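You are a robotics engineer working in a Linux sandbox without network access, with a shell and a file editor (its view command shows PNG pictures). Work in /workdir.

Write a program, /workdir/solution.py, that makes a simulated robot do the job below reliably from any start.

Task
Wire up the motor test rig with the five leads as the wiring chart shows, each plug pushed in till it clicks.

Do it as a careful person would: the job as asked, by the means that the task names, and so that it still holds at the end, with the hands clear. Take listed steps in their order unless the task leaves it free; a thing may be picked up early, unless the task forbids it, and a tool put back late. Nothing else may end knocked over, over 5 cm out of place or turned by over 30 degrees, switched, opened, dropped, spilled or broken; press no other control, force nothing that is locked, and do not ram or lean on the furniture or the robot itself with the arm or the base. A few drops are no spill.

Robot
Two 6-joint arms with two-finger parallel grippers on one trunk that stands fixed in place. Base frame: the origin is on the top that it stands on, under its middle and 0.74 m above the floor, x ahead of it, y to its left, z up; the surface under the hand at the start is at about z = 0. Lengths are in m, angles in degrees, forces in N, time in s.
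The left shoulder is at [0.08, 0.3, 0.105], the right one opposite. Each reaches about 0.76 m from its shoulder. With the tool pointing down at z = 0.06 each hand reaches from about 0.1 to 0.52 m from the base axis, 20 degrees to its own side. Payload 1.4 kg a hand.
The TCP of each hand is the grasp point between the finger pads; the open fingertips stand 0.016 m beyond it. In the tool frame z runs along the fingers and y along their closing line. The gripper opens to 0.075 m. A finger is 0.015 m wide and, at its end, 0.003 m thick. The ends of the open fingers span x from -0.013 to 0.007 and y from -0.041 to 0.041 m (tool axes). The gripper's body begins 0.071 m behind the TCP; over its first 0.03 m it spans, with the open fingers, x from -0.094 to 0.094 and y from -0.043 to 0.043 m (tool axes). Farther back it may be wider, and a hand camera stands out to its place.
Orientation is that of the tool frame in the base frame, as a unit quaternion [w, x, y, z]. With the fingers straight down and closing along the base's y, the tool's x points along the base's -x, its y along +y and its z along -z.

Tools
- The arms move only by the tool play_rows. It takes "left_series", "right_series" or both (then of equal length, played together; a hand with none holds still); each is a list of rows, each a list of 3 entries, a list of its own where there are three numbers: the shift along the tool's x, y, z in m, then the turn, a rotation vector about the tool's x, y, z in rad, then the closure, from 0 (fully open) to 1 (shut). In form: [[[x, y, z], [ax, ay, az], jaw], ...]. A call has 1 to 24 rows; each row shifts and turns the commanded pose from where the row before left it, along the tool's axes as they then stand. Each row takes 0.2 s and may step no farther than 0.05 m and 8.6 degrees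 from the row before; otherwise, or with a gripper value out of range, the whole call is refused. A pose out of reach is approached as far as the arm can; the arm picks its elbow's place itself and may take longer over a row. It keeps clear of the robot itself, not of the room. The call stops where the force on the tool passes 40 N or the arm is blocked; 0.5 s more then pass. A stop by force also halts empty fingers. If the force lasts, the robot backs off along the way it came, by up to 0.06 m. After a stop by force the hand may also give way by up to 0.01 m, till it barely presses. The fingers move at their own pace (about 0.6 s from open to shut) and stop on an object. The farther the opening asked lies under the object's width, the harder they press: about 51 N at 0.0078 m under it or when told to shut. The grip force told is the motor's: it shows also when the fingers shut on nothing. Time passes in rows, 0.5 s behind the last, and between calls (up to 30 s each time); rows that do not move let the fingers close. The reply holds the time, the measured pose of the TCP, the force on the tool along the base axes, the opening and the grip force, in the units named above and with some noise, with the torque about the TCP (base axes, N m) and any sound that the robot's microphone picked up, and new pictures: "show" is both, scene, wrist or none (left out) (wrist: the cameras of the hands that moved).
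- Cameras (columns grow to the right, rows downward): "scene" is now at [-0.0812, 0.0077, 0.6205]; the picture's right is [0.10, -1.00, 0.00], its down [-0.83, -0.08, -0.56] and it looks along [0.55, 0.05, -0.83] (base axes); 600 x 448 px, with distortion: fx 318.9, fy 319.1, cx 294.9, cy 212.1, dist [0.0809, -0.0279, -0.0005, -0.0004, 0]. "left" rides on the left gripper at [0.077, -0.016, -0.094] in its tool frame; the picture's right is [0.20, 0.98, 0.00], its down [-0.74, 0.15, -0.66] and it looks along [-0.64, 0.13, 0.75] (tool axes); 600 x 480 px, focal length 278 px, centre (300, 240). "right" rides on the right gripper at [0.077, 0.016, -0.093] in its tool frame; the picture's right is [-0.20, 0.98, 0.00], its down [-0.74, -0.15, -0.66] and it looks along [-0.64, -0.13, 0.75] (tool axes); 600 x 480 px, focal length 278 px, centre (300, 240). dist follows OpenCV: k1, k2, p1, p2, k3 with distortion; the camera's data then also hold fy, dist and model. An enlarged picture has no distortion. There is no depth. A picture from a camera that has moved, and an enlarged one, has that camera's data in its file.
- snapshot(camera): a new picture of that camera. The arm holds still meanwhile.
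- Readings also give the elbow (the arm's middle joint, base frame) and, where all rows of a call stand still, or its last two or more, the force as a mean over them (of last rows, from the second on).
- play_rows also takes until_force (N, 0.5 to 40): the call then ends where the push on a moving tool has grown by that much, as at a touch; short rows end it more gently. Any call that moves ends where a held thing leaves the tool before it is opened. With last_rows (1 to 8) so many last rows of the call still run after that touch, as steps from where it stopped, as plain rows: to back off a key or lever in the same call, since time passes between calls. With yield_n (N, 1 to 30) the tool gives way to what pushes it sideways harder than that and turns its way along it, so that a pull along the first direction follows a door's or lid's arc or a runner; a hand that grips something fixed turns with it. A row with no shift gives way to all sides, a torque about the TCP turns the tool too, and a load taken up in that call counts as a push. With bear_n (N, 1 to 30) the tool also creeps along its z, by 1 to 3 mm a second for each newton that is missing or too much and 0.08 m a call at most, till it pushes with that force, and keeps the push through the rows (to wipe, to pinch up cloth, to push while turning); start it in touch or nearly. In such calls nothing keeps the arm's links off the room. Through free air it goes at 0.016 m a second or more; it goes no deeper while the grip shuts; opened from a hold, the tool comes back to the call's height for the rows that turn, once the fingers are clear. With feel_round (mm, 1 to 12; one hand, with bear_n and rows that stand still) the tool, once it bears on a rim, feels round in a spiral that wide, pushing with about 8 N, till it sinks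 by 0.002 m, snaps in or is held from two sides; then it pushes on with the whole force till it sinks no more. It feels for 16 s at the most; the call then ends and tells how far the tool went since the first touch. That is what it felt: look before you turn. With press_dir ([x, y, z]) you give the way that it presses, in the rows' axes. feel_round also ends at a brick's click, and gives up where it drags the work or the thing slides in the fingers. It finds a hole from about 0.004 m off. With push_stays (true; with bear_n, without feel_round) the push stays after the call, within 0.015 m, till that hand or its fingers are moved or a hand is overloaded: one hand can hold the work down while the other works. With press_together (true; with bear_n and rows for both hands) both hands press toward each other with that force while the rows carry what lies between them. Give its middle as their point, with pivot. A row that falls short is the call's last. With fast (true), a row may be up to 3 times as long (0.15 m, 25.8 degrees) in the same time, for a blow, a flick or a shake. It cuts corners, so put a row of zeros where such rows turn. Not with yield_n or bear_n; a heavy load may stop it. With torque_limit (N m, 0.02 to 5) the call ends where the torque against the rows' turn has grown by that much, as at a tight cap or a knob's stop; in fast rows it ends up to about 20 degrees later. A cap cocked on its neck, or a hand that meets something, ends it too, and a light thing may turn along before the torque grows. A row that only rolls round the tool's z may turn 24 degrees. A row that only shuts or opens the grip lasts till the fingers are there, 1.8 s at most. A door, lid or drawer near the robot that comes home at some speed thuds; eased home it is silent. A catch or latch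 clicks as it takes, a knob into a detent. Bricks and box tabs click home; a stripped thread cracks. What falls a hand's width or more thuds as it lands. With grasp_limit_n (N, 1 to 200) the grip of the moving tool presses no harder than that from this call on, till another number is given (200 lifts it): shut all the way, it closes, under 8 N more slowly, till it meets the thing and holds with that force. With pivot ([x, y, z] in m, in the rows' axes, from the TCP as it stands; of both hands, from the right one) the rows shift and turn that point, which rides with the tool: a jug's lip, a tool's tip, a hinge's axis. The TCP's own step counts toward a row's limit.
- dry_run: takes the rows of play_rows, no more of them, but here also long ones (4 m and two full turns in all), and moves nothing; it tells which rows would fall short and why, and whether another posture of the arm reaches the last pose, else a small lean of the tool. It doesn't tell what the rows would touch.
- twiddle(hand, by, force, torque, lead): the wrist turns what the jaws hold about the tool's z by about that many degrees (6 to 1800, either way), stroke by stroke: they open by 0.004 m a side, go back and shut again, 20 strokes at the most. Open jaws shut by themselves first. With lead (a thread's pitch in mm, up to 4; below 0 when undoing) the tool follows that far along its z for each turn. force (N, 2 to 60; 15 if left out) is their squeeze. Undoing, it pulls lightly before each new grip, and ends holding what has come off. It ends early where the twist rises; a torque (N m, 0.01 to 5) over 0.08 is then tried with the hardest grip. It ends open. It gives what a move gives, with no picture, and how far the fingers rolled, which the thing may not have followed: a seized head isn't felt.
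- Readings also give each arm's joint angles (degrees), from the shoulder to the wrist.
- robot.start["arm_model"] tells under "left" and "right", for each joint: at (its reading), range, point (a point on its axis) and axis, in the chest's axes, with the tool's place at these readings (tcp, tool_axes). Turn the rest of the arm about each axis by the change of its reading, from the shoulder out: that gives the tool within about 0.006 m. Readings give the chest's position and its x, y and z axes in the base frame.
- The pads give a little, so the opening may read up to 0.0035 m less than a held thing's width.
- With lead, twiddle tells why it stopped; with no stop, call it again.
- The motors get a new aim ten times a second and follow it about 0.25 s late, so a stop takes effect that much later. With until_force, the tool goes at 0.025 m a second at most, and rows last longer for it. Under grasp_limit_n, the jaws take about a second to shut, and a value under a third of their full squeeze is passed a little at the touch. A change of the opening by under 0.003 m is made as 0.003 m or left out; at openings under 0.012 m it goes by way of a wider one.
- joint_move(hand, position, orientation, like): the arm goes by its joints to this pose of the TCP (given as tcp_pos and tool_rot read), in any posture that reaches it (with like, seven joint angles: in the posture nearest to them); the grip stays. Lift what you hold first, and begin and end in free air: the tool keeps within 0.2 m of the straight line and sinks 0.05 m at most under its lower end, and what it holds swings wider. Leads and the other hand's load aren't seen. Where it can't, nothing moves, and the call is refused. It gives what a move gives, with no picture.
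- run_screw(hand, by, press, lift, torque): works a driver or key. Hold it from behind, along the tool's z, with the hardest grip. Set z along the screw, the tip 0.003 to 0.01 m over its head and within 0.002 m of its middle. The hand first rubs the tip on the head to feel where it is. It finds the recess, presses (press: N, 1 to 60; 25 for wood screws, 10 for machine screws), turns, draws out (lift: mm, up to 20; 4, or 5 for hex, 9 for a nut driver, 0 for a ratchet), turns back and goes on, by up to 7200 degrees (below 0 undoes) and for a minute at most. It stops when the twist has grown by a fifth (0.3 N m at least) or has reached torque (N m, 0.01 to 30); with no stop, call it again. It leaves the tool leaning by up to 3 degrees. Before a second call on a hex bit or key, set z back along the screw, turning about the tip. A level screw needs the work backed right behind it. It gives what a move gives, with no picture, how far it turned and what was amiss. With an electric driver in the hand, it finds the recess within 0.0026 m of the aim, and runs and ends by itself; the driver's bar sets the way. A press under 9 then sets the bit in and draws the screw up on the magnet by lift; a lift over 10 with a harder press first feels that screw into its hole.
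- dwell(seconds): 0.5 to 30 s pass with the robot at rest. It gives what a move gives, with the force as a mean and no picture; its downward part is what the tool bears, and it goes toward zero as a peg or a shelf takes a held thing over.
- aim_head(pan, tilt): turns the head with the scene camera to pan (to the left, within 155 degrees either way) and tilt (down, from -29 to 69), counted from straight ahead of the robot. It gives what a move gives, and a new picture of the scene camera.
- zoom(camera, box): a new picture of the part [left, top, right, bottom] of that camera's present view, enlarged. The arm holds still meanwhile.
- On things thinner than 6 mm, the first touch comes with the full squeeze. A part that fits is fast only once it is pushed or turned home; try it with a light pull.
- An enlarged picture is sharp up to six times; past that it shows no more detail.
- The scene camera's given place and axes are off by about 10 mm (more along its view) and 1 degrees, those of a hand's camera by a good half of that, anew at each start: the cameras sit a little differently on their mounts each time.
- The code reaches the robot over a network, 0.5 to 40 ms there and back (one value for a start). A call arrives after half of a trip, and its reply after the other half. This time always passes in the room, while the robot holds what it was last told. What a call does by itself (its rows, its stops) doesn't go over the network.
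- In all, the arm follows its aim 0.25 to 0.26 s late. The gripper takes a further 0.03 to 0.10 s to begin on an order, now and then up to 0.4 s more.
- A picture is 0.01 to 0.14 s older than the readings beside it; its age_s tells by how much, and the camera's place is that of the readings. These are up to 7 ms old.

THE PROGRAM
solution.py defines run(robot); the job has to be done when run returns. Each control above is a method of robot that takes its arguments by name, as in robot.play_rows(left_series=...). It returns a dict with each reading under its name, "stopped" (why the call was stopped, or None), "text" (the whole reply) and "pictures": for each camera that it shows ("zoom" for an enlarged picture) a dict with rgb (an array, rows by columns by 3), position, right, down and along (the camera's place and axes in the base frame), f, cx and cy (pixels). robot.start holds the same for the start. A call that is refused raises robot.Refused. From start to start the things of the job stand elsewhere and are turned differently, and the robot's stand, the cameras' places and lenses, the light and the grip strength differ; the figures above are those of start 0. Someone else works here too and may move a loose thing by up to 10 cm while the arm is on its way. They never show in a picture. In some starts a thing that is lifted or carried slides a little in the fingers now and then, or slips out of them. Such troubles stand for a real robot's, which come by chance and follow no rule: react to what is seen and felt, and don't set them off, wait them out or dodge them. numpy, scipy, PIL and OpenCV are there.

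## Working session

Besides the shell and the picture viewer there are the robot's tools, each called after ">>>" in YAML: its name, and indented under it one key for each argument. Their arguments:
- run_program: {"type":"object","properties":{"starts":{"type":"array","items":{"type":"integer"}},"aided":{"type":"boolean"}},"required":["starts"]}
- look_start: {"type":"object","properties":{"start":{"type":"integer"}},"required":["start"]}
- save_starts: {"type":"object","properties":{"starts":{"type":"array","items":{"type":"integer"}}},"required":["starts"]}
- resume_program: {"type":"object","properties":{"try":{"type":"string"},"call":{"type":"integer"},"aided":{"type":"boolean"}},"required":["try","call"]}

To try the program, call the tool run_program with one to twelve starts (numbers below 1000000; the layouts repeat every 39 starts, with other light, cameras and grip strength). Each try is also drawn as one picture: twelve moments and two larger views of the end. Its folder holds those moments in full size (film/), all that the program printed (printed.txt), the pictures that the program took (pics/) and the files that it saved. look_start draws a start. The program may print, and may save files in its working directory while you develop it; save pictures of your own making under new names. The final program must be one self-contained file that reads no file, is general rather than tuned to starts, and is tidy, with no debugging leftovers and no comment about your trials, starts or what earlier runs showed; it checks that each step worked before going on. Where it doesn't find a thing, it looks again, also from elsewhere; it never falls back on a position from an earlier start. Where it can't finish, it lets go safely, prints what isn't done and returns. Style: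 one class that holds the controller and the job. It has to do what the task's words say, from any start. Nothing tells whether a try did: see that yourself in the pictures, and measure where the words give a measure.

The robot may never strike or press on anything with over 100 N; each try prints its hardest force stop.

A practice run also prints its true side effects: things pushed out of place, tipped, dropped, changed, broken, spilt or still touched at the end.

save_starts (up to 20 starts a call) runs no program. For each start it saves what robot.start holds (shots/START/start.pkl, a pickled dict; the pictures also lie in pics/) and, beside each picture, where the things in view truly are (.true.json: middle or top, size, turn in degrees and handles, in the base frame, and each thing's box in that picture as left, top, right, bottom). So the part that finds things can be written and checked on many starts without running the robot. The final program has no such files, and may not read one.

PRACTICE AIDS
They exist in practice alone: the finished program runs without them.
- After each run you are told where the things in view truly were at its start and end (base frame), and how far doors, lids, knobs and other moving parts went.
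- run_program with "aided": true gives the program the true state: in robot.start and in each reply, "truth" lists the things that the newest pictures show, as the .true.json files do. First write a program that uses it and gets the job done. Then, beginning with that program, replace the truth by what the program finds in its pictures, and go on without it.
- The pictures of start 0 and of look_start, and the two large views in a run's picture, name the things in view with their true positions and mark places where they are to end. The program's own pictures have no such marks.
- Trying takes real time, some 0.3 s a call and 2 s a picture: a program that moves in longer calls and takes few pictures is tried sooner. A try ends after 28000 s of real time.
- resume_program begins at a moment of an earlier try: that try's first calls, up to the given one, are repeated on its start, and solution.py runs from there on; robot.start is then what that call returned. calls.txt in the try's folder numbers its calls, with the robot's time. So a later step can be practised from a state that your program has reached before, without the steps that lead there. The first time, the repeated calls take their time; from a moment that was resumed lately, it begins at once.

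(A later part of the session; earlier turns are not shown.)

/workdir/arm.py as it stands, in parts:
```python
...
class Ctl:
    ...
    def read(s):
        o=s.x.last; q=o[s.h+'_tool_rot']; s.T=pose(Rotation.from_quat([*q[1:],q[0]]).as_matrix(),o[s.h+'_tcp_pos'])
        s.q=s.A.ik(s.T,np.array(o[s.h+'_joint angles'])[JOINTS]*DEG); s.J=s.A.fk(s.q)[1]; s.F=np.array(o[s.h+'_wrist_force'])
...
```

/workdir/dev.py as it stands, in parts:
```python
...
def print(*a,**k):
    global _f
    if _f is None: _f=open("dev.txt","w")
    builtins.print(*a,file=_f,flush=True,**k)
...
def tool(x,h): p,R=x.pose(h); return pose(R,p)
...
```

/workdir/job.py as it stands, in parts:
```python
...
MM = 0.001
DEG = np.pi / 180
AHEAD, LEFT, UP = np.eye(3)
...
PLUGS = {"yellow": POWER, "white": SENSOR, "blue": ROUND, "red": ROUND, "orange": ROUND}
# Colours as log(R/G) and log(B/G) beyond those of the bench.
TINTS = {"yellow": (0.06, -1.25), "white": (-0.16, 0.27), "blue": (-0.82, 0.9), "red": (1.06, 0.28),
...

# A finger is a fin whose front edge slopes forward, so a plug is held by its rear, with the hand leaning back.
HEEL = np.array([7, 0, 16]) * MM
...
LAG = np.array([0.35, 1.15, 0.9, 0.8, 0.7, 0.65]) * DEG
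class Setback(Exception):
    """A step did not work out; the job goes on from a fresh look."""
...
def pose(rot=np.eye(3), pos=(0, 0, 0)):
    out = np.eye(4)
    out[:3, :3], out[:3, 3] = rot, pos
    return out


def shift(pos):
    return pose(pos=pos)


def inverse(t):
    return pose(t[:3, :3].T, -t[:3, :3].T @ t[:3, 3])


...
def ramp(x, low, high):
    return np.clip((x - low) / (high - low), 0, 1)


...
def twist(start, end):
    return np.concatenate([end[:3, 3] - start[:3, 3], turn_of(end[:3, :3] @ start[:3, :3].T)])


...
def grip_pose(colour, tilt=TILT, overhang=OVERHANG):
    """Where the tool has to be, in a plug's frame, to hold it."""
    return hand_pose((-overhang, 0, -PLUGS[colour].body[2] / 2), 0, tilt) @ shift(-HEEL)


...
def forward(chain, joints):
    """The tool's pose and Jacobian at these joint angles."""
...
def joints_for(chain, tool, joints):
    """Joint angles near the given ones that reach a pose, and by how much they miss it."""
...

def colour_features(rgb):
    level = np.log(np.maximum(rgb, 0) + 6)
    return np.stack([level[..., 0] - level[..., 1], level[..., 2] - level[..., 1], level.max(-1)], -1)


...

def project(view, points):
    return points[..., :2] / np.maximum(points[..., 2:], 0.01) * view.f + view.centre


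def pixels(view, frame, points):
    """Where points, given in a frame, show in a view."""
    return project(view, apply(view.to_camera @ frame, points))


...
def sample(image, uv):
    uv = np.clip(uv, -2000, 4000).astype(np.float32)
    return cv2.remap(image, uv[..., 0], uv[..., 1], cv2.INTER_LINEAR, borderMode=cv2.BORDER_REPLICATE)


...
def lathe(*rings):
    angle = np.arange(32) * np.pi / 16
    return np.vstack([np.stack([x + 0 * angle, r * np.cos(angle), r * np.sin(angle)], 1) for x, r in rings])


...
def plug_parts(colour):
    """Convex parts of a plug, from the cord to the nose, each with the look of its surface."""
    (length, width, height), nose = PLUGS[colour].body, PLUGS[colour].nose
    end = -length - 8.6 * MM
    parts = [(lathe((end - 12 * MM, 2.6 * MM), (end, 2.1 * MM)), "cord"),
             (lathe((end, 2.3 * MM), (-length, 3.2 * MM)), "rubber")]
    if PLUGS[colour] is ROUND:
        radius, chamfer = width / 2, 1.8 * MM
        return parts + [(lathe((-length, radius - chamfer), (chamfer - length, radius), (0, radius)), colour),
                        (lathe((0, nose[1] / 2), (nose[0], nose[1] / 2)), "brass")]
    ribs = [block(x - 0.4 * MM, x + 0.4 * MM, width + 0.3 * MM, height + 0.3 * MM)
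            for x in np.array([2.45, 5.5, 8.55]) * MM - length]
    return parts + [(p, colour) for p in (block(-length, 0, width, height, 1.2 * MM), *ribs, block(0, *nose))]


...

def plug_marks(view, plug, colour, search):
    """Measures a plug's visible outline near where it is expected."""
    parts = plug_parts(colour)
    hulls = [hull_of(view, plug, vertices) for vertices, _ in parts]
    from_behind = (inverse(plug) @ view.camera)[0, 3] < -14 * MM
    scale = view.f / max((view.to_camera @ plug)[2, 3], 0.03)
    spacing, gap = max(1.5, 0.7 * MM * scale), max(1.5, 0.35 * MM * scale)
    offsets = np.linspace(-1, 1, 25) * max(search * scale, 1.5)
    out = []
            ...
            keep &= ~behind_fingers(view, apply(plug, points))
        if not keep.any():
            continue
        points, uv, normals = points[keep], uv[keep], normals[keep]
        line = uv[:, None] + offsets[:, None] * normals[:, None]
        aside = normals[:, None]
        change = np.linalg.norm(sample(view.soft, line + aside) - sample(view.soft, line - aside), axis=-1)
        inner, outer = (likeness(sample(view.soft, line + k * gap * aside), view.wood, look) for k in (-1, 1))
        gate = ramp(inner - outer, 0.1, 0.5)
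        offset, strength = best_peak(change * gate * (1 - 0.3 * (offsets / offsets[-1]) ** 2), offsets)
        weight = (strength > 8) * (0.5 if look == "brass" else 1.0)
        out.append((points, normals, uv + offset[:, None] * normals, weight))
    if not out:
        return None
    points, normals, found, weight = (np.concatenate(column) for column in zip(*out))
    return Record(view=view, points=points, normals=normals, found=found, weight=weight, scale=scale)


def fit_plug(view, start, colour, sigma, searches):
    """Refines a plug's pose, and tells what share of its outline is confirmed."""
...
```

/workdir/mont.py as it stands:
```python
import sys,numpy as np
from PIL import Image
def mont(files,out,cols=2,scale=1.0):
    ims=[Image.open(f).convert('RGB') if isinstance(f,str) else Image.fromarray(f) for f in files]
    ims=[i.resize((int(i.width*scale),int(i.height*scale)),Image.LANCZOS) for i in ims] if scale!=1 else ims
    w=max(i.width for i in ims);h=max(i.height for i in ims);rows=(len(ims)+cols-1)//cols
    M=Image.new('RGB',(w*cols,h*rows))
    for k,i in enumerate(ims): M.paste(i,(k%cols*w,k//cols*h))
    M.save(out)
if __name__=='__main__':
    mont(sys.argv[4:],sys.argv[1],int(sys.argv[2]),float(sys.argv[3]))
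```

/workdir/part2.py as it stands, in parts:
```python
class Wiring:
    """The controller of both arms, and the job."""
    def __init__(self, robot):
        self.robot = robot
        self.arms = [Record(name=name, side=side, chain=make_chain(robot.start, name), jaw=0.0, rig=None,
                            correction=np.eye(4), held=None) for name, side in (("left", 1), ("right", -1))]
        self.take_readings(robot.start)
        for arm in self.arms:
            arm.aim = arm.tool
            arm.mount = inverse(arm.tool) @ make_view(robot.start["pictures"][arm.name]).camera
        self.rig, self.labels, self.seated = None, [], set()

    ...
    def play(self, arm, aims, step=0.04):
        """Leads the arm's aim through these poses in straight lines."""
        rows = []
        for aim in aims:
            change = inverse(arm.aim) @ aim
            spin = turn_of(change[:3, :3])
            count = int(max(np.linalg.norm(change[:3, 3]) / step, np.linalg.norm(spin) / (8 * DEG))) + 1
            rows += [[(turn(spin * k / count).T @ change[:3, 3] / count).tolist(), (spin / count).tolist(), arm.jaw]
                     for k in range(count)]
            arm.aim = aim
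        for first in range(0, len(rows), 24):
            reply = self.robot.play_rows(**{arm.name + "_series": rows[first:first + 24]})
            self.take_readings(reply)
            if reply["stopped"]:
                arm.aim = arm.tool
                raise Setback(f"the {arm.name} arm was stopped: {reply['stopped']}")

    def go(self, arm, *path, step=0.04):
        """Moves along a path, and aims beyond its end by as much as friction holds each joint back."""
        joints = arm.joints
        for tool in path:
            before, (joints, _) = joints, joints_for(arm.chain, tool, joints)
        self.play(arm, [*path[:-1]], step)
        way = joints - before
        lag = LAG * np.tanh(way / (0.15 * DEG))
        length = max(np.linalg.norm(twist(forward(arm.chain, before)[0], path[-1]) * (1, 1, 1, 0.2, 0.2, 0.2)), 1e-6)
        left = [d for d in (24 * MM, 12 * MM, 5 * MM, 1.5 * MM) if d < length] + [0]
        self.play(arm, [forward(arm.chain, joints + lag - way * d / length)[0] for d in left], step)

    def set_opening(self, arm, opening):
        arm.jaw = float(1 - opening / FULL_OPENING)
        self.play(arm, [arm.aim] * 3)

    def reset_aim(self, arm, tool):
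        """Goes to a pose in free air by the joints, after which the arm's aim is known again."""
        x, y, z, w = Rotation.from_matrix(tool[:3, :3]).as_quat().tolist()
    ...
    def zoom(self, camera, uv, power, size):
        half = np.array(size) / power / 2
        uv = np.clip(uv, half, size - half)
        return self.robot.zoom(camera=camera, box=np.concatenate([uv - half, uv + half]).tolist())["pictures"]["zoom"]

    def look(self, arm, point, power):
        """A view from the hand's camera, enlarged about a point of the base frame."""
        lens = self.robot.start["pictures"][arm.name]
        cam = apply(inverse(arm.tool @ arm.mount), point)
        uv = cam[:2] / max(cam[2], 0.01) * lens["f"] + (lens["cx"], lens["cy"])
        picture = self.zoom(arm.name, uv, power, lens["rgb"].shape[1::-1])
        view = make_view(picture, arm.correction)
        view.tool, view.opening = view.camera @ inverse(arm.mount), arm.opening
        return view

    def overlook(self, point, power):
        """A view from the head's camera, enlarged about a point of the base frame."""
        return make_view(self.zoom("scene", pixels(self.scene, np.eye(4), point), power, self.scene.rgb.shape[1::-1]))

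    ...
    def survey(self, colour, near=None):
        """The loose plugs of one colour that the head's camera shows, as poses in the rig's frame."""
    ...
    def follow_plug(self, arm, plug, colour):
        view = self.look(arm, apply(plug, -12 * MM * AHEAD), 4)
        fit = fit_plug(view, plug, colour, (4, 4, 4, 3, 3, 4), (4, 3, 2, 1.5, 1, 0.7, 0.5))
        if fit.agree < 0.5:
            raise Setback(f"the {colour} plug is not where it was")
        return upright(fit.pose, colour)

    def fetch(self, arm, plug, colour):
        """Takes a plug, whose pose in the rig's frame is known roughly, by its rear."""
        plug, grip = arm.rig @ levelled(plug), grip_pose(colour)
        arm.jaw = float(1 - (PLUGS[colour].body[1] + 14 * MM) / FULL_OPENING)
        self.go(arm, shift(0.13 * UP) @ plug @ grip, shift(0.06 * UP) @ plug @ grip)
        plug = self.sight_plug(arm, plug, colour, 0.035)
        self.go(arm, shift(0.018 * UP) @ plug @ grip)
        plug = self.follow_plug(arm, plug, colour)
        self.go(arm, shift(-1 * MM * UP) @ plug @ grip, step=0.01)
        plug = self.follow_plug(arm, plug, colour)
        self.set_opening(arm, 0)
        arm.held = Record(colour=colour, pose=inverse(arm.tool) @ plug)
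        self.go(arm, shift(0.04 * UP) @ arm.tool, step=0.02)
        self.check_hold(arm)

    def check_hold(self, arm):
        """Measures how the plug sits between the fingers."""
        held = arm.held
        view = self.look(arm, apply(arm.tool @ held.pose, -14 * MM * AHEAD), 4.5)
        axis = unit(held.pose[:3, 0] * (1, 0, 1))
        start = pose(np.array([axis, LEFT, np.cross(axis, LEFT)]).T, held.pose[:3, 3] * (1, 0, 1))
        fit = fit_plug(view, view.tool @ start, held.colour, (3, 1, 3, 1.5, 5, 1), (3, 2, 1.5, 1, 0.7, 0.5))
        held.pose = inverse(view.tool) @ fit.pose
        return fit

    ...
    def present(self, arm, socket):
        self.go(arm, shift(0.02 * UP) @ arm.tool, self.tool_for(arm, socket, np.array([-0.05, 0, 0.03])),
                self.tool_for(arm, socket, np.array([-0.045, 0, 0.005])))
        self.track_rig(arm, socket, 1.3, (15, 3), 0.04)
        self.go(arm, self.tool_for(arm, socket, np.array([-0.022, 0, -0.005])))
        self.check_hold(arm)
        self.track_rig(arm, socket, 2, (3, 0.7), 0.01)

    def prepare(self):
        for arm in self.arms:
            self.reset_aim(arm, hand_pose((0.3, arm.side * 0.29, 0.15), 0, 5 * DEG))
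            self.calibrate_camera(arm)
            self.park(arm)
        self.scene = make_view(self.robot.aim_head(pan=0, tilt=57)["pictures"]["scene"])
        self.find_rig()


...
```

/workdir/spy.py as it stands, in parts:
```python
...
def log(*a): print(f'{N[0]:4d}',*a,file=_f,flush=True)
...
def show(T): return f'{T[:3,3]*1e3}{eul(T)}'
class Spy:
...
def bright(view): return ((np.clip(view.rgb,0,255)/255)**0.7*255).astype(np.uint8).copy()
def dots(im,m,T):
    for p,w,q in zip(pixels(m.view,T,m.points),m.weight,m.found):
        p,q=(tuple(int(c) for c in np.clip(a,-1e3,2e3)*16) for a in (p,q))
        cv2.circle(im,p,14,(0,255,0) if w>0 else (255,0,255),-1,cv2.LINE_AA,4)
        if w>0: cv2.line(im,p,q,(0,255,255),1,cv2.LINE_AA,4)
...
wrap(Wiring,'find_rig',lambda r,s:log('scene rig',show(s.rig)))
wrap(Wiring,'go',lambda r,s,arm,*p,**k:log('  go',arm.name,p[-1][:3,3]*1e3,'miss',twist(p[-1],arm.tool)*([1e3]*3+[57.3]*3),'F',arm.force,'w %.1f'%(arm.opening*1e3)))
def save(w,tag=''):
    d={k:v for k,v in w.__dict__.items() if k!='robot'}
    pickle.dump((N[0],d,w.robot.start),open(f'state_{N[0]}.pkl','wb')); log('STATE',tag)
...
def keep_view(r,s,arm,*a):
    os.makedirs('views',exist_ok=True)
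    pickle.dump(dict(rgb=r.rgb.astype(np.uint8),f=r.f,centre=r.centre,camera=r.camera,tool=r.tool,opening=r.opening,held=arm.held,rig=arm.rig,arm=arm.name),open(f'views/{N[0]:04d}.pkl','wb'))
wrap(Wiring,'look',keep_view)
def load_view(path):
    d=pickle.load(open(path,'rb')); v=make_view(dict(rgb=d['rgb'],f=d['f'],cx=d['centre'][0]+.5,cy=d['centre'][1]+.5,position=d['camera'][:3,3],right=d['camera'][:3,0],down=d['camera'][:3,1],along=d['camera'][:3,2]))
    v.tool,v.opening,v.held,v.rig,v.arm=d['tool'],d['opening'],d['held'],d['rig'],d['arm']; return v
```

View /workdir/m.png

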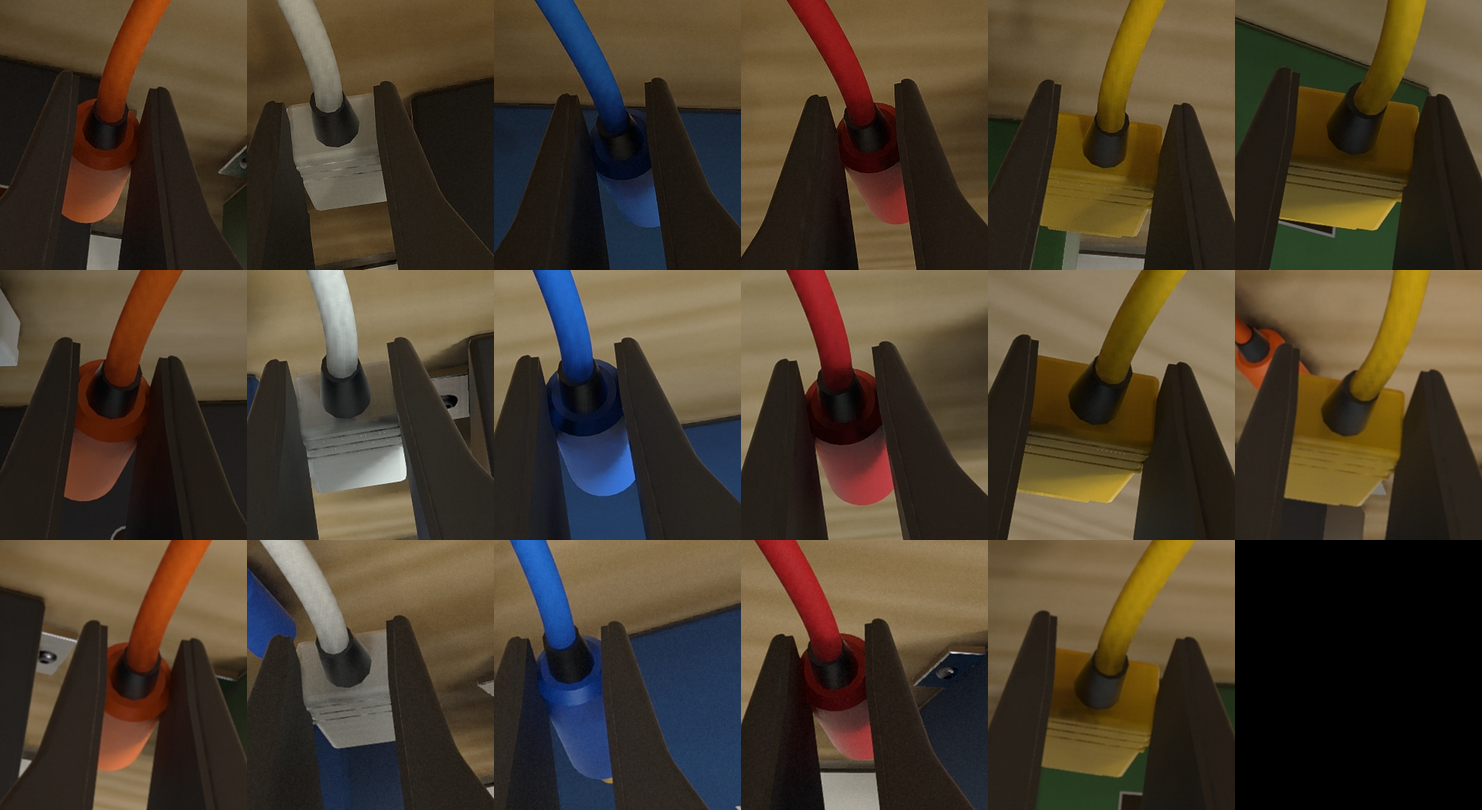

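```bash
cd /workdir && cat > t1.py <<'E'
import glob,os
os.chdir('/tmp'); import sys; sys.path.insert(0,'/workdir')
from spy import *
def hs(rgb,wood):
    g=np.exp([wood[0]-0.16,0,wood[1]+0.27]); c=(rgb+3)/g
    z=(c[...,0]-(c[...,1]+c[...,2])/2)+1j*0.866*(c[...,1]-c[...,2])
    return np.angle(z,deg=True),abs(z)/c.max(-1),np.log(c.max(-1))-wood[2]
for r in ('0','11','19'):
    for f in sorted(glob.glob(f'/workdir/runs/017_start{r}/views/*.pkl')):
        v=load_view(f)
        if v.held is None or v.f<1200 or v.opening>0.02: continue
        T=v.tool@v.held.pose; L,W,H=PLUGS[v.held.colour].body
        P=np.array([(-4*MM,0,H/2),(-12*MM,0,H/2),(-L,0,H/2-1.3*MM),(-L-4*MM,0,2.5*MM)])
        c=sample(v.soft,pixels(v,T,P)[None])[0]; h,s,l=hs(c,v.wood)
        wd=np.exp([v.wood[0],0,v.wood[1]])*100
        print(r,f[-8:-4],v.held.colour[:3],' | '.join('%4.0f %.2f %5.2f'%a for a in zip(h,s,l)),'wood',np.round(v.wood,2).tolist())
E
python3 t1.py
```

```text
0 0035 yel   45 0.61  0.03 |   45 0.61  0.00 |   46 0.70  0.16 | -109 0.06 -1.00 wood [0.17000000178813934, -0.3700000047683716, 4.78000020980835]
0 0051 ora   18 0.54  0.23 |   15 0.48 -0.00 |   13 0.79 -0.47 |   10 0.60 -1.18 wood [0.17000000178813934, -0.3700000047683716, 4.760000228881836]
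0 0056 ora   19 0.72  0.16 |   17 0.69 -0.02 |   15 0.72 -0.19 |  -96 0.06 -1.05 wood [0.18000000715255737, -0.3799999952316284, 4.800000190734863]
0 0075 whi   35 0.29 -0.02 |   36 0.30 -0.09 |   36 0.30 -0.08 |   34 0.29 -1.41 wood [0.05000000074505806, -0.1599999964237213, 4.880000114440918]
0 0080 whi -139 0.55 -0.51 | -141 0.08 -0.25 |   -6 0.01 -0.47 |  -92 0.11 -1.40 wood [0.2199999988079071, -0.44999998807907104, 4.829999923706055]
0 0099 blu -137 0.64 -0.03 | -136 0.63 -0.24 | -129 0.76 -1.44 | -139 0.48 -0.53 wood [0.20999999344348907, -0.44999998807907104, 4.699999809265137]
0 0104 blu -140 0.55 -0.53 | -137 0.77 -0.22 | -128 0.49 -1.79 | -136 0.76 -0.17 wood [0.20999999344348907, -0.44999998807907104, 4.739999771118164]
0 0123 red    3 0.37 -0.04 |    4 0.36 -0.09 |   -0 0.83 -1.29 |   14 0.45 -1.33 wood [0.20000000298023224, -0.4399999976158142, 4.820000171661377]
0 0128 red   -6 0.71  0.12 |   -5 0.69 -0.18 |   -1 0.77 -0.47 | -122 0.04 -1.21 wood [0.2199999988079071, -0.46000000834465027, 4.599999904632568]
0 0147 yel   45 0.60 -0.13 |   45 0.64 -0.11 |   14 0.01 -1.22 |   44 0.79 -0.42 wood [0.1599999964237213, -0.3400000035762787, 4.900000095367432]
0 0152 yel   44 0.67 -0.30 |   44 0.65 -0.25 | -163 0.00 -1.22 |   43 0.79 -0.43 wood [0.17000000178813934, -0.3700000047683716, 4.739999771118164]
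11 0035 yel   45 0.62  0.04 |   42 0.57 -0.44 |   38 0.23 -1.55 |   50 0.01 -1.43 wood [0.11999999731779099, -0.27000001072883606, 4.920000076293945]
11 0040 yel   45 0.70 -0.24 |   45 0.68 -0.31 |   41 0.75 -0.61 |    3 0.01 -1.40 wood [0.14000000059604645, -0.28999999165534973, 4.920000076293945]
11 0059 ora   15 0.53 -0.06 |   14 0.53 -0.11 |   16 0.78 -0.35 |    5 0.38 -2.01 wood [0.12999999523162842, -0.28999999165534973, 4.820000171661377]
11 0064 ora   19 0.68  0.03 |   15 0.62 -0.20 |   14 0.83 -0.56 |    9 0.03 -1.17 wood [0.12999999523162842, -0.25999999046325684, 4.880000114440918]
11 0083 whi -131 0.05  0.19 | -116 0.02 -0.17 | -130 0.06 -1.18 | -133 0.07 -1.12 wood [0.12999999523162842, -0.3400000035762787, 4.989999771118164]
11 0088 whi -137 0.04  0.27 | -137 0.04 -0.25 |   20 0.06 -0.89 |  -69 0.04 -1.28 wood [0.12999999523162842, -0.3100000023841858, 4.949999809265137]
11 0107 blu -141 0.63  0.32 | -135 0.55 -0.18 | -135 0.68 -1.27 | -134 0.23 -2.70 wood [0.11999999731779099, -0.30000001192092896, 5.03000020980835]
11 0112 blu -143 0.71  0.30 | -138 0.69 -0.18 | -137 0.77 -0.90 |  -89 0.04 -1.38 wood [0.11999999731779099, -0.28999999165534973, 4.980000019073486]
11 0131 red   -1 0.64  0.12 |    1 0.52 -0.40 |    1 0.07 -1.53 |   -1 0.76 -1.24 wood [0.11999999731779099, -0.30000001192092896, 4.989999771118164]
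11 0136 red   -5 0.69  0.25 |   -5 0.63 -0.22 |   -1 0.83 -0.99 |   14 0.01 -1.26 wood [0.12999999523162842, -0.3100000023841858, 4.980000019073486]
11 0155 yel   45 0.60 -0.06 |   42 0.49 -0.44 |   39 0.74 -0.93 |   37 0.60 -1.71 wood [0.11999999731779099, -0.23999999463558197, 5.019999980926514]
11 0160 yel   45 0.70 -0.39 |   44 0.69 -0.42 |   41 0.72 -0.43 |   41 0.06 -1.53 wood [0.11999999731779099, -0.25999999046325684, 4.920000076293945]
19 0035 yel   45 0.55 -0.15 |   44 0.57 -0.16 |   34 0.14 -1.06 |   42 0.65 -0.90 wood [0.18000000715255737, -0.3400000035762787, 5.050000190734863]
19 0040 yel   46 0.64 -0.07 |   46 0.64 -0.08 |   34 0.14 -0.88 |   43 0.67 -0.56 wood [0.1899999976158142, -0.36000001430511475, 4.96999979019165]
19 0059 ora   22 0.24 -1.15 |   14 0.49 -0.15 |    0 0.29 -1.61 |   14 0.75 -0.69 wood [0.17000000178813934, -0.33000001311302185, 5.0]
19 0064 ora   19 0.70  0.17 |   17 0.67 -0.03 |   16 0.73 -0.12 |  -17 0.03 -1.03 wood [0.18000000715255737, -0.3400000035762787, 4.989999771118164]
19 0083 whi -128 0.03 -0.04 | -135 0.03 -0.06 | -126 0.03 -0.31 | -148 0.06 -0.99 wood [0.1899999976158142, -0.36000001430511475, 4.840000152587891]
19 0088 whi -138 0.07  0.16 | -142 0.08 -0.09 | -150 0.02 -0.27 |  -60 0.08 -1.26 wood [0.1899999976158142, -0.36000001430511475, 4.800000190734863]
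19 0107 blu   19 0.13 -1.17 |    5 0.10 -1.10 | -135 0.76 -0.14 | -132 0.55 -1.67 wood [0.18000000715255737, -0.36000001430511475, 4.920000076293945]
19 0112 blu -140 0.55 -0.38 | -136 0.75 -0.24 | -136 0.74 -0.25 | -143 0.13 -1.46 wood [0.18000000715255737, -0.36000001430511475, 4.900000095367432]
19 0131 red   -1 0.59  0.09 |   -1 0.58 -0.08 |    2 0.84 -0.87 |  -82 0.05 -1.52 wood [0.17000000178813934, -0.3499999940395355, 5.0]
19 0136 red   -5 0.70  0.10 |   -8 0.64 -0.30 |   -2 0.76 -0.31 | -115 0.09 -1.18 wood [0.18000000715255737, -0.36000001430511475, 4.829999923706055]
19 0155 yel   42 0.49 -0.20 |   42 0.53 -0.30 |   33 0.08 -1.04 |   42 0.72 -0.81 wood [0.17000000178813934, -0.3499999940395355, 4.909999847412109]
19 0160 yel   44 0.82 -0.36 |   35 0.23 -1.54 |   47 0.83 -0.03 |   44 0.82 -0.15 wood [0.17000000178813934, -0.33000001311302185, 4.980000019073486]
```

```bash
cd /workdir && python3 - <<'E'
s=open('part1.py').read()
a=s.index('def colour_features'); b=s.index('def project(')
s=s[:a]+'''def find_white(rgb, usual=(0.16, -0.29, 4.95)):
    """The colour that grey would have in a camera's pictures, judged from the wooden bench."""
    level = np.log(cv2.blur(rgb.astype(np.float32), (5, 5))[::3, ::3].reshape(-1, 3) + 6)
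    features = np.stack([level[:, 0] - level[:, 1], level[:, 2] - level[:, 1], level.max(1)], 1)
    wood = np.array(usual)
    for a, b in ((0.13, 0.16), (0.06, 0.1)):
        near = (abs(features[:, 0] - wood[0]) < a) & (abs(features[:, 1] - wood[1]) < b) & (features[:, 2] > 4.0)
        if near.sum() > 300:
            wood = np.append(np.median(features[near, :2], 0), np.percentile(features[near, 2], 65))
    return np.exp(np.array([wood[0] - 0.16, 0, wood[1] + 0.27]) + wood[2])


def likeness(rgb, white, look):
    """How much (0 to 1) colours look like a lead's colour, like brass, like black rubber or like a finger."""
    red, green, blue = np.moveaxis((np.maximum(rgb, 0) + 4) / white, -1, 0)
    level = np.maximum(np.maximum(red, green), blue)
    chroma = (red - (green + blue) / 2 + 0.866j * (green - blue)) / level
    if look == "white":
        return ramp(abs(chroma), 0.24, 0.13) * ramp(level, 0.42, 0.58)
    if look == "rubber":
        return ramp(abs(chroma), 0.34, 0.2) * ramp(level, 0.62, 0.45)
    if look == "finger":
        return ramp(abs(chroma), 0.27, 0.16) * ramp(level, 0.9, 0.65)
    hue, spread, saturation = HUES[look]
    off = abs(np.angle(chroma * np.exp(-1j * hue * DEG), deg=True))
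    return ramp(off, 1.7 * spread, spread) * ramp(abs(chroma), saturation - 0.14, saturation) * ramp(level, 0.1, 0.18)


def make_view(picture, white, correction=np.eye(4)):
    axes = Rotation.from_matrix(np.array([picture["right"], picture["down"], picture["along"]]).T).as_matrix()
    rgb = picture["rgb"].astype(np.float32)
    camera = pose(axes, picture["position"]) @ correction
    return Record(rgb=rgb, soft=cv2.GaussianBlur(rgb, (0, 0), 0.7), pale=rgb.min(2), white=white,
                  f=picture["f"], centre=np.array([picture["cx"], picture["cy"]]) - 0.5,
                  camera=camera, to_camera=inverse(camera))


'''+s[b:]
a=s.index('# Colours as log'); b=s.index('# A finger is a fin')
s=s[:a]+'''# Each colour's hue and its spread in degrees, and the saturation that it has at least.
HUES = {"yellow": (45, 8, 0.53), "orange": (16, 8, 0.46), "red": (-3, 8, 0.4), "blue": (-138, 15, 0.42),
        "brass": (40, 9, 0.56)}

'''+s[b:]
s=s.replace('.wood','.white')
s=s.replace('''        gate = ramp(inner - outer, 0.1, 0.5)
''','''        gate = np.maximum(ramp(inner - outer, 0.1, 0.5), ramp(inner, 0.3, 0.7) * (0.3 if search < 1.2 * MM else 0.1))
''').replace("weight = (strength > 8)","weight = (strength > 4)")
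open('part1.py','w').write(s)
s=open('part2.py').read()
s=s.replace('''            arm.mount = inverse(arm.tool) @ make_view(robot.start["pictures"][arm.name]).camera
''','''            picture = robot.start["pictures"][arm.name]
            arm.white = find_white(picture["rgb"])
            arm.mount = inverse(arm.tool) @ make_view(picture, arm.white).camera
''')
s=s.replace("make_view(picture, arm.correction)","make_view(picture, arm.white, arm.correction)")
s=s.replace('''        return make_view(self.zoom("scene", pixels(self.scene, np.eye(4), point), power, self.scene.rgb.shape[1::-1]))''','''        picture = self.zoom("scene", pixels(self.scene, np.eye(4), point), power, self.scene.rgb.shape[1::-1])
        return make_view(picture, self.scene.white)''')
s=s.replace('''        self.scene = make_view(self.robot.aim_head(pan=0, tilt=57)["pictures"]["scene"])''','''        picture = self.robot.aim_head(pan=0, tilt=57)["pictures"]["scene"]
        self.scene = make_view(picture, find_white(picture["rgb"]))''')
open('part2.py','w').write(s)
s=open('spy.py').read()
s=s.replace("along=d['camera'][:3,2]))","along=d['camera'][:3,2]),d['white'] if 'white' in d else find_white(np.array(Image.open(os.path.dirname(path)+'/../pics/000_%s.png'%d['arm']).convert('RGB'))))").replace("rig=arm.rig,arm=arm.name)","rig=arm.rig,arm=arm.name,white=r.white)")
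open('spy.py','w').write(s)
E
cat part1.py part2.py > job.py
cat > t1.py <<'E'
import glob,os
os.chdir('/tmp'); import sys; sys.path.insert(0,'/workdir')
from spy import *
from mont import mont
ims=[]
for r in ('0','11','19'):
    for f in sorted(glob.glob(f'/workdir/runs/017_start{r}/views/*.pkl')):
        v=load_view(f)
        if v.held is None or v.f<1200 or v.opening>0.02: continue
        c=v.held.colour
        fit=fit_plug(v,v.tool@inverse(grip_pose(c)),c,(4,1,3,1.5,5,1.5),(4,3,2,1.5,1,0.7,0.5))
        print(r,f[-8:-4],c[:3],'%.2f'%fit.agree,show(grip_pose(c)@inverse(v.tool)@fit.pose))
        im=bright(v); dots(im,fit.marks,fit.pose); u=pixels(v,fit.pose,(-0.018,0,0)).astype(int); ims.append(im[max(u[1]-120,0):u[1]+120,u[0]-120:u[0]+120])
mont(ims,'/workdir/m.png',7,0.95)
E
python3 t1.py
```

```text
0 0035 yel 0.49 [-17.8  -5.4   1.6][ 1.7  5.  -5.4]
0 0051 ora 0.52 [4.3 0.2 1.8][-0.  -1.4  0.8]
0 0056 ora 0.63 [5.6 0.3 1.4][-0.  -1.5  1. ]
0 0075 whi 0.30 [-5.2  0.7  4. ][ 0.1 -2.2 -1.2]
0 0080 whi 0.71 [-3.3 -0.1  2.1][ 0.2  0.2 -2.4]
0 0099 blu 0.24 [ 3.2 -1.7  1.9][ 0.1 -6.7 -2.4]
0 0104 blu 0.53 [2.4 1.  2.8][-0.1 -5.   1.8]
0 0123 red 0.16 [4.1 0.6 1.3][ 0.  -0.8 -0.2]
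0 0128 red 0.47 [4.3 0.4 1.2][-0.  -1.2  0. ]
0 0147 yel 0.72 [ 0.4 -0.1  3.6][-0.3 -0.6  3.4]
0 0152 yel 0.68 [-1.3 -0.4  4.3][-0.4 -0.3  3.4]
11 0035 yel 0.65 [-0.  -0.9  1.5][ 0.1 -0.1  2. ]
11 0040 yel 0.70 [-4.4 -1.9  3. ][0.2 1.6 2. ]
11 0059 ora 0.53 [ 3.9 -0.1  0.7][-0.  -1.5  1. ]
11 0064 ora 0.53 [ 3.6 -0.2  0.8][-0.  -1.4  0.7]
11 0083 whi 0.82 [-0.2 -0.8  2.7][-0.7 -0.8 -2.3]
11 0088 whi 0.79 [-2.1 -0.5  3.3][-0.7 -0.2 -2. ]
11 0107 blu 0.59 [ 3.6 -0.2  0.5][ 0.  -1.  -0.3]
11 0112 blu 0.44 [ 2.6 -0.7  0.9][ 0.  -0.8 -1.1]
11 0131 red 0.58 [ 5.6 -0.2  0.9][ 0.  -1.8 -0.3]
11 0136 red 0.59 [ 5.2 -0.1  1.1][-0.  -1.9  0.2]
11 0155 yel 0.66 [-0.9 -1.9  2.5][ 0.2 -0.8 -0.8]
11 0160 yel 0.66 [-0.4 -1.8  2.4][ 0.2 -1.  -0.8]
19 0035 yel 0.75 [ 2.6 -2.2  2.6][-1.4 -2.1 -2.7]
19 0040 yel 0.66 [ 3.3 -1.5  2.4][-0.6 -2.2 -1.1]
19 0059 ora 0.44 [4.5 0.4 0.1][ 0.  -1.1 -0.2]
19 0064 ora 0.59 [4.9 0.5 0. ][-0.  -0.6  1.6]
19 0083 whi 0.88 [-3.5  1.3  2.4][0.9 0.2 0.8]
19 0088 whi 0.90 [-4.3  1.4  2.6][0.7 0.4 0.8]
19 0107 blu 0.37 [ 0.7 -1.5  3.3][ 0.2 -8.3 -3.3]
19 0112 blu 0.65 [ 3.3 -0.   3.6][ -0.  -11.1   0.3]
19 0131 red 0.49 [2.3 0.4 0.9][-0.  -1.8  0.7]
19 0136 red 0.60 [2.7 0.2 0.7][-0.  -1.7  0.4]
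19 0155 yel 0.78 [ 4.4 -0.5  2.5][ 0.3 -0.9  2.1]
19 0160 yel 0.72 [-0.  -1.5  3.8][0.5 0.4 2.1]
```

View /workdir/m.png

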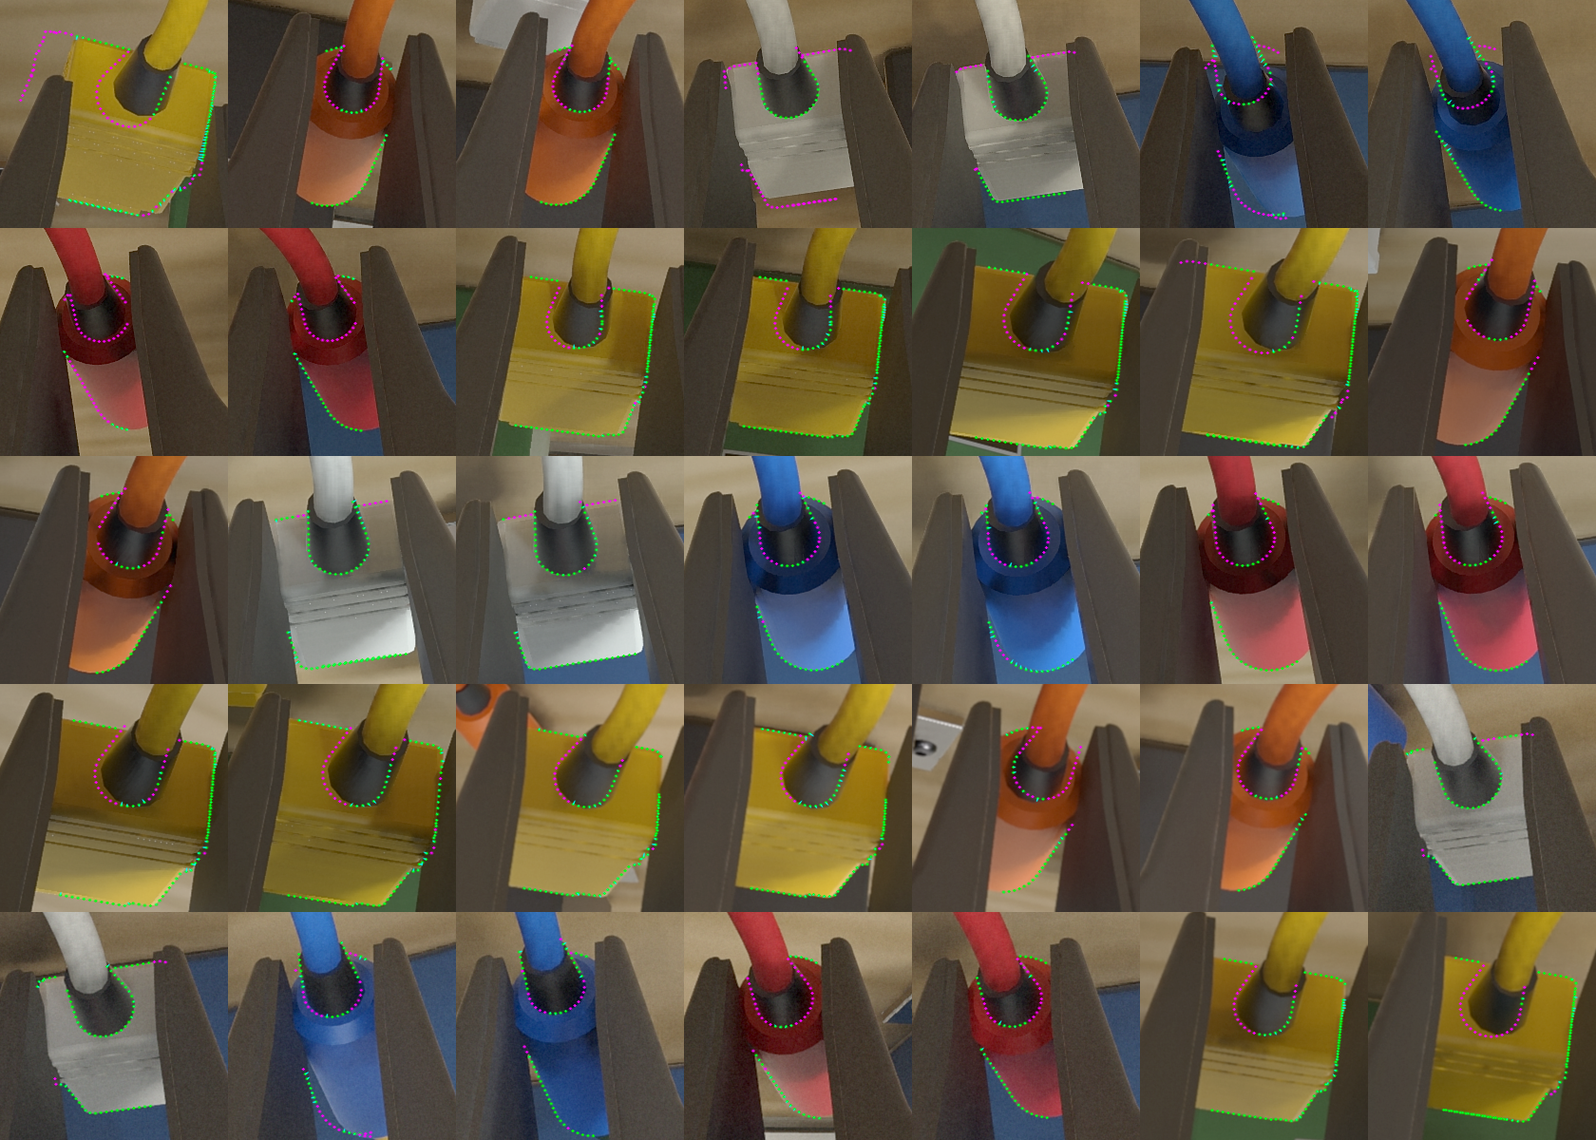

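```bash
cd /workdir && python3 - <<'E'
s=open('part1.py').read()
s=s.replace('''    if look == "rubber":
''','''    if look == "grey":
        return ramp(abs(chroma), 0.24, 0.13)
    if look == "rubber":
''')
s=s.replace('''        return parts + [(lathe((-length, radius - chamfer), (chamfer - length, radius), (0, radius)), colour),
''','''        return parts + [(lathe((-length, radius - chamfer), (chamfer - length, radius)), "bevel"),
                        (lathe((chamfer - length, radius), (0, radius)), colour),
''')
s=s.replace('''        inner, outer = (likeness(sample(view.soft, line + k * gap * aside), view.white, look) for k in (-1, 1))
        gate = np.maximum(ramp(inner - outer, 0.1, 0.5), ramp(inner, 0.3, 0.7) * (0.3 if search < 1.2 * MM else 0.1))
''','''        gate = edge_gate(*(sample(view.soft, line + k * gap * aside) for k in (-1, 1)), view.white, look, colour)
''')
s=s.replace('''def plug_marks(''','''def edge_gate(inner, outer, white, look, colour):
    """How well the colours on both sides of an edge suit the outline of a plug's part."""
    if look == "rubber":
        dark, light = ((side / white).max(-1) + 0.03 for side in (inner, outer))
        return ramp(light / dark, 1.1, 1.5) * ramp(dark, 0.65, 0.48)
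    own, other = (likeness(side, white, colour if look == "bevel" else look) for side in (inner, outer))
    gate = np.maximum(ramp(own - other, 0.1, 0.5), ramp(own, 0.3, 0.7) * (0.5 if look == "bevel" else 0.15))
    if look == "white":
        gate = np.maximum(gate, 0.6 * ramp(likeness(inner, white, "grey") - likeness(outer, white, "grey"), 0.2, 0.6))
    return gate


def plug_marks(''').replace("weight = (strength > 4)","weight = (strength > 2.5)")
open('part1.py','w').write(s)
E
cat part1.py part2.py > job.py; python3 t1.py
```

```text
0 0035 yel 0.27 [-4.6 -0.1 -2.7][ 0.9 -1.6  0.6]
0 0051 ora 0.96 [5.6 0.3 1.4][-0.  -1.8  0.9]
0 0056 ora 0.41 [5.  0.2 1.8][ 0.1 -9.2 -1. ]
0 0075 whi 0.34 [-6.5  0.6  5.3][ 0.1 -3.9 -1.8]
0 0080 whi 0.68 [-4.9  0.2  2.6][ 0.1  0.5 -2.2]
0 0099 blu 0.18 [ 6.9 -1.7  0.7][ 0.1 -4.8 -2.4]
0 0104 blu 0.89 [8.1 0.2 0.9][-0.  -1.4  0.9]
0 0123 red 0.69 [7.1 0.2 0.3][-0.  -2.2  0.7]
0 0128 red 0.97 [6.1 0.1 0.7][-0.  -2.   0.4]
0 0147 yel 0.90 [ 2.1 -0.   3.1][-1.2 -1.2  1.4]
0 0152 yel 0.92 [ 1.  -0.2  3.5][-1.3 -1.   1.4]
11 0035 yel 0.91 [-0.7 -1.4  1.8][-1.1  0.1 -0.6]
11 0040 yel 0.88 [ 0.  -1.1  1.5][-0.6  0.1 -0.3]
11 0059 ora 0.95 [4.7 0.  0.5][-0.  -2.   0.6]
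11 0064 ora 0.92 [5.1 0.1 0.4][-0.  -1.9  0.7]
11 0083 whi 0.82 [-0.  -0.8  2.6][-0.7 -0.8 -2.3]
11 0088 whi 0.82 [ 0.1 -0.8  2.6][-0.6 -0.9 -2.1]
11 0107 blu 0.85 [ 4.9 -0.3  0.1][ 0.  -1.6 -0.2]
11 0112 blu 0.90 [ 4.8 -0.4  0.2][ 0.  -1.6 -0.2]
11 0131 red 0.89 [ 6.5 -0.3  0.6][ 0.  -2.4 -0.2]
11 0136 red 0.93 [ 6.1 -0.2  0.8][ 0.  -2.5 -0. ]
11 0155 yel 0.89 [-0.2 -2.   2.3][-0.7 -1.3 -2.7]
11 0160 yel 0.88 [ 0.1 -1.8  2.3][-0.6 -1.4 -2.4]
19 0035 yel 0.86 [ 2.6 -2.4  2.7][-1.6 -2.1 -3.7]
19 0040 yel 0.76 [ 5.1 -1.2  1.8][ 0.6 -2.4 -1.5]
19 0059 ora 0.96 [ 5.   0.6 -0.1][-0.  -0.3  1.8]
19 0064 ora 0.94 [ 4.9  0.5 -0. ][-0.  -0.4  1.5]
19 0083 whi 0.88 [-3.5  1.3  2.4][0.9 0.2 0.8]
19 0088 whi 0.91 [-4.2  1.4  2.6][0.8 0.4 0.8]
19 0107 blu 0.91 [ 4.3 -0.1  3.4][ -0.  -11.4   0.4]
19 0112 blu 0.86 [ 3.9 -0.1  3.4][ -0.  -11.4   0.3]
19 0131 red 0.89 [3.3 0.3 0.7][-0.  -2.2  0.8]
19 0136 red 0.96 [2.8 0.2 0.6][-0.  -1.7  0.5]
19 0155 yel 0.35 [8.7 2.2 0.2][ -0.7 -10.7   2.4]
19 0160 yel 0.75 [ 5.6 -0.4  2.1][ 0.3 -1.3  1.2]
```

View /workdir/m.png

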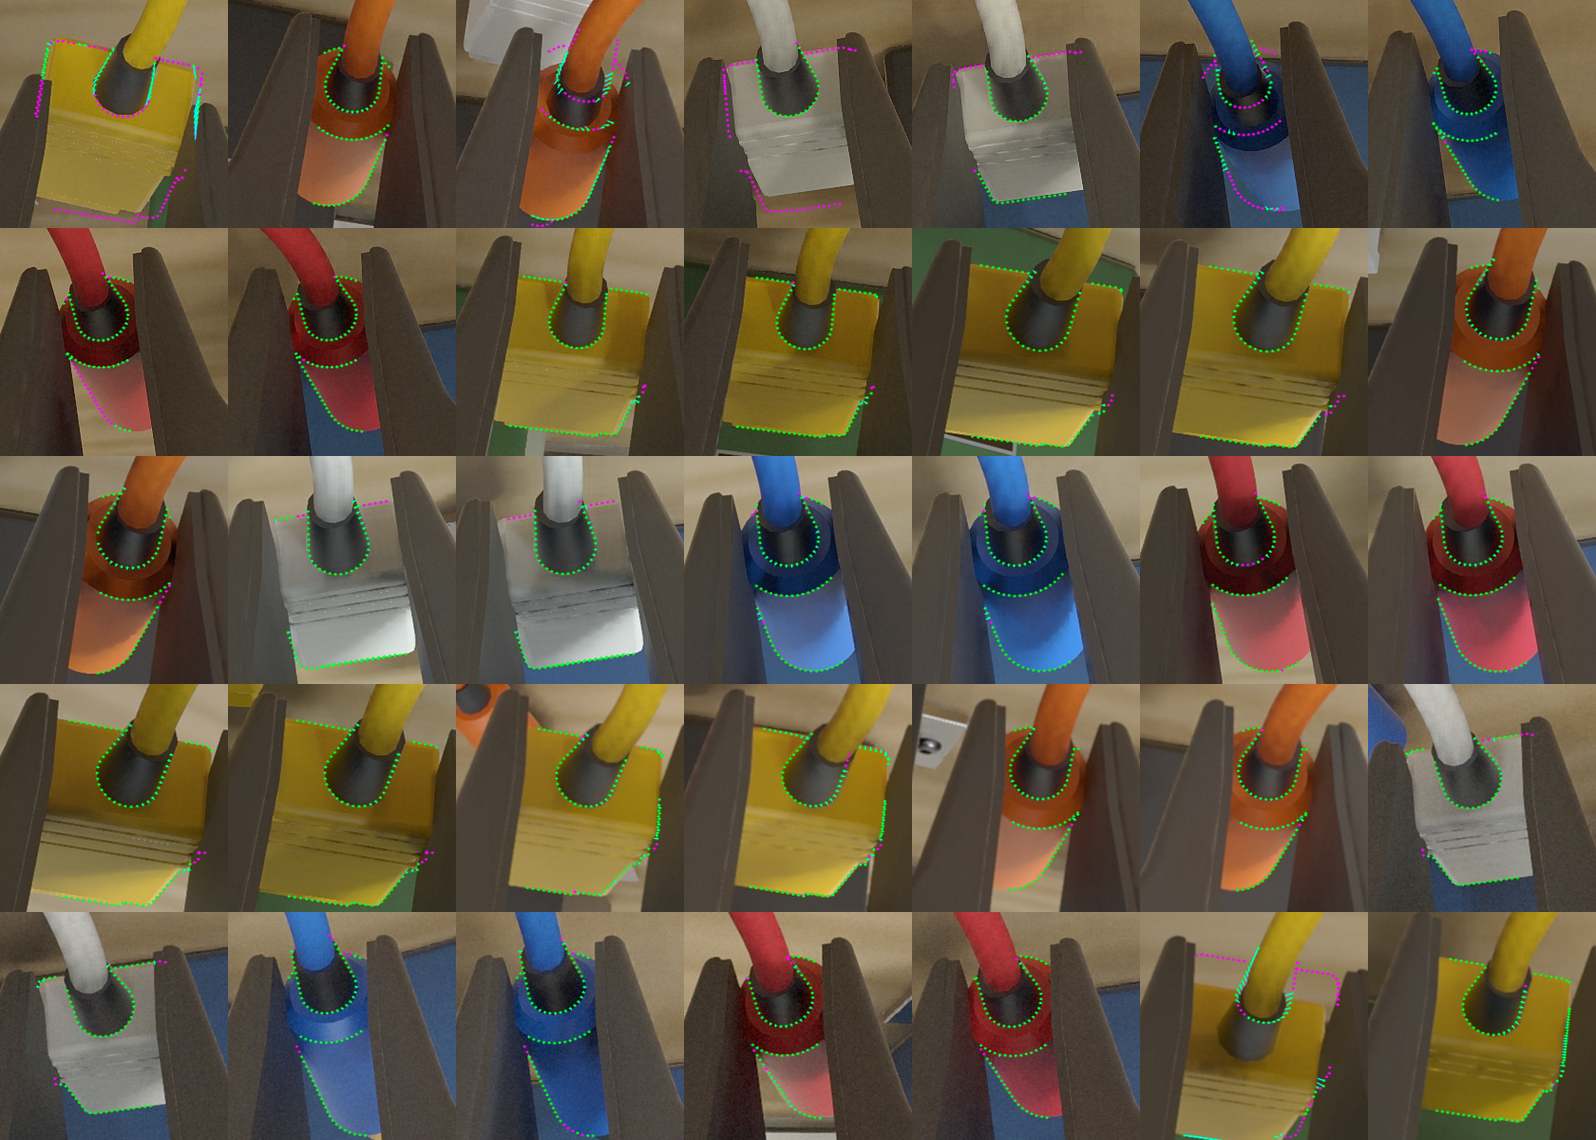

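```bash
cd /workdir && python3 - <<'E'
s=open('part2.py').read()
a=s.index('    def go(self'); b=s.index('    def set_opening')
s=s[:a]+'''    def go(self, arm, *path, step=0.04):
        """Moves along a path and eases into its end, aiming beyond it by as much as each joint lags."""
        joints = arm.joints
        for tool in path:
            before, (joints, _) = joints, joints_for(arm.chain, tool, joints)
        way, old = joints - before, arm.joints
        sense = np.tanh(way / (0.15 * DEG))
        aim = joints + arm.sag + sense * arm.lag
        length = np.linalg.norm(twist(forward(arm.chain, before)[0], path[-1]) * (1, 1, 1, 0.2, 0.2, 0.2))
        shares = [left / length for left in np.array([24, 12, 5, 1.5]) * MM if left < length] + [0]
        self.play(arm, [*path[:-1], *(forward(arm.chain, aim - share * way)[0] for share in shares)], step)
        if np.linalg.norm(arm.force) < 4:
            moved = (abs(way) > 0.4 * DEG) & (abs(arm.joints - old) > 0.2 * DEG)
            short = np.clip(joints - arm.joints, -DEG, DEG) * moved
            arm.sag = arm.sag + 0.45 * short
            arm.lag = np.clip(arm.lag + 0.2 * sense * short, 0.4 * LAG, 1.8 * LAG)

'''+s[b:]
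s=s.replace("correction=np.eye(4), held=None)","correction=np.eye(4), held=None, sag=np.zeros(6), lag=LAG)")
s=s.replace('''            if reply["stopped"]:
                arm.aim = arm.tool
                raise Setback(f"the {arm.name} arm was stopped: {reply['stopped']}")
''','''            if reply["stopped"] or "out of reach" in reply["text"]:
                arm.aim = arm.tool
                raise Setback(f"the {arm.name} arm was stopped: {reply['stopped'] or 'out of reach'}")
''')
s=s.replace('''        self.go(arm, shift(0.018 * UP) @ plug @ grip)
        plug = self.follow_plug(arm, plug, colour)
        self.go(arm, shift(-1 * MM * UP) @ plug @ grip, step=0.01)
''','''        self.go(arm, shift(0.014 * UP) @ plug @ grip)
        plug = self.follow_plug(arm, plug, colour)
        self.go(arm, shift(0.5 * MM * UP) @ plug @ grip, step=0.01)
''')
a=s.index("        fit = fit_plug(view, view.tool @ start, held.colour"); b=s.index("        held.pose = inverse(view.tool) @ fit.pose")
s=s[:a]+'''        fit = None
        for dx, dz in ((0, 0), (3, 1), (-3, -1), (0, 2), (0, -2)):
            guess = view.tool @ start @ shift((dx * MM, 0, dz * MM))
            other = fit_plug(view, guess, held.colour, (3, 1, 3, 1.5, 5, 1.5), (2.5, 2, 1.5, 1, 0.7, 0.5))
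            fit = other if fit is None or other.agree > fit.agree else fit
            if fit.agree > 0.8:
                break
'''+s[b:]
open('part2.py','w').write(s)
s=open('spy.py').read()
s=s.replace("'w %.1f'%(arm.opening*1e3)))","'w %.1f'%(arm.opening*1e3),'sag',arm.sag/DEG,'lag',arm.lag/DEG))")
open('spy.py','w').write(s)
E
cat part1.py part2.py > job.py
cat > solution.py <<'E'
import sys; sys.path.insert(0,'/workdir')
from spy import *
def run(robot):
    w=Wiring(Spy(robot)); w.prepare(); save(w)
    P=w.survey('orange'); log([show(p) for p in P])
    arm=w.arms[0]; w.fetch(arm,max(P,key=lambda p:p[1,3]),'orange'); save(w)
    w.present(arm,'tester C'); save(w)
E
```

```text
(no output)
```

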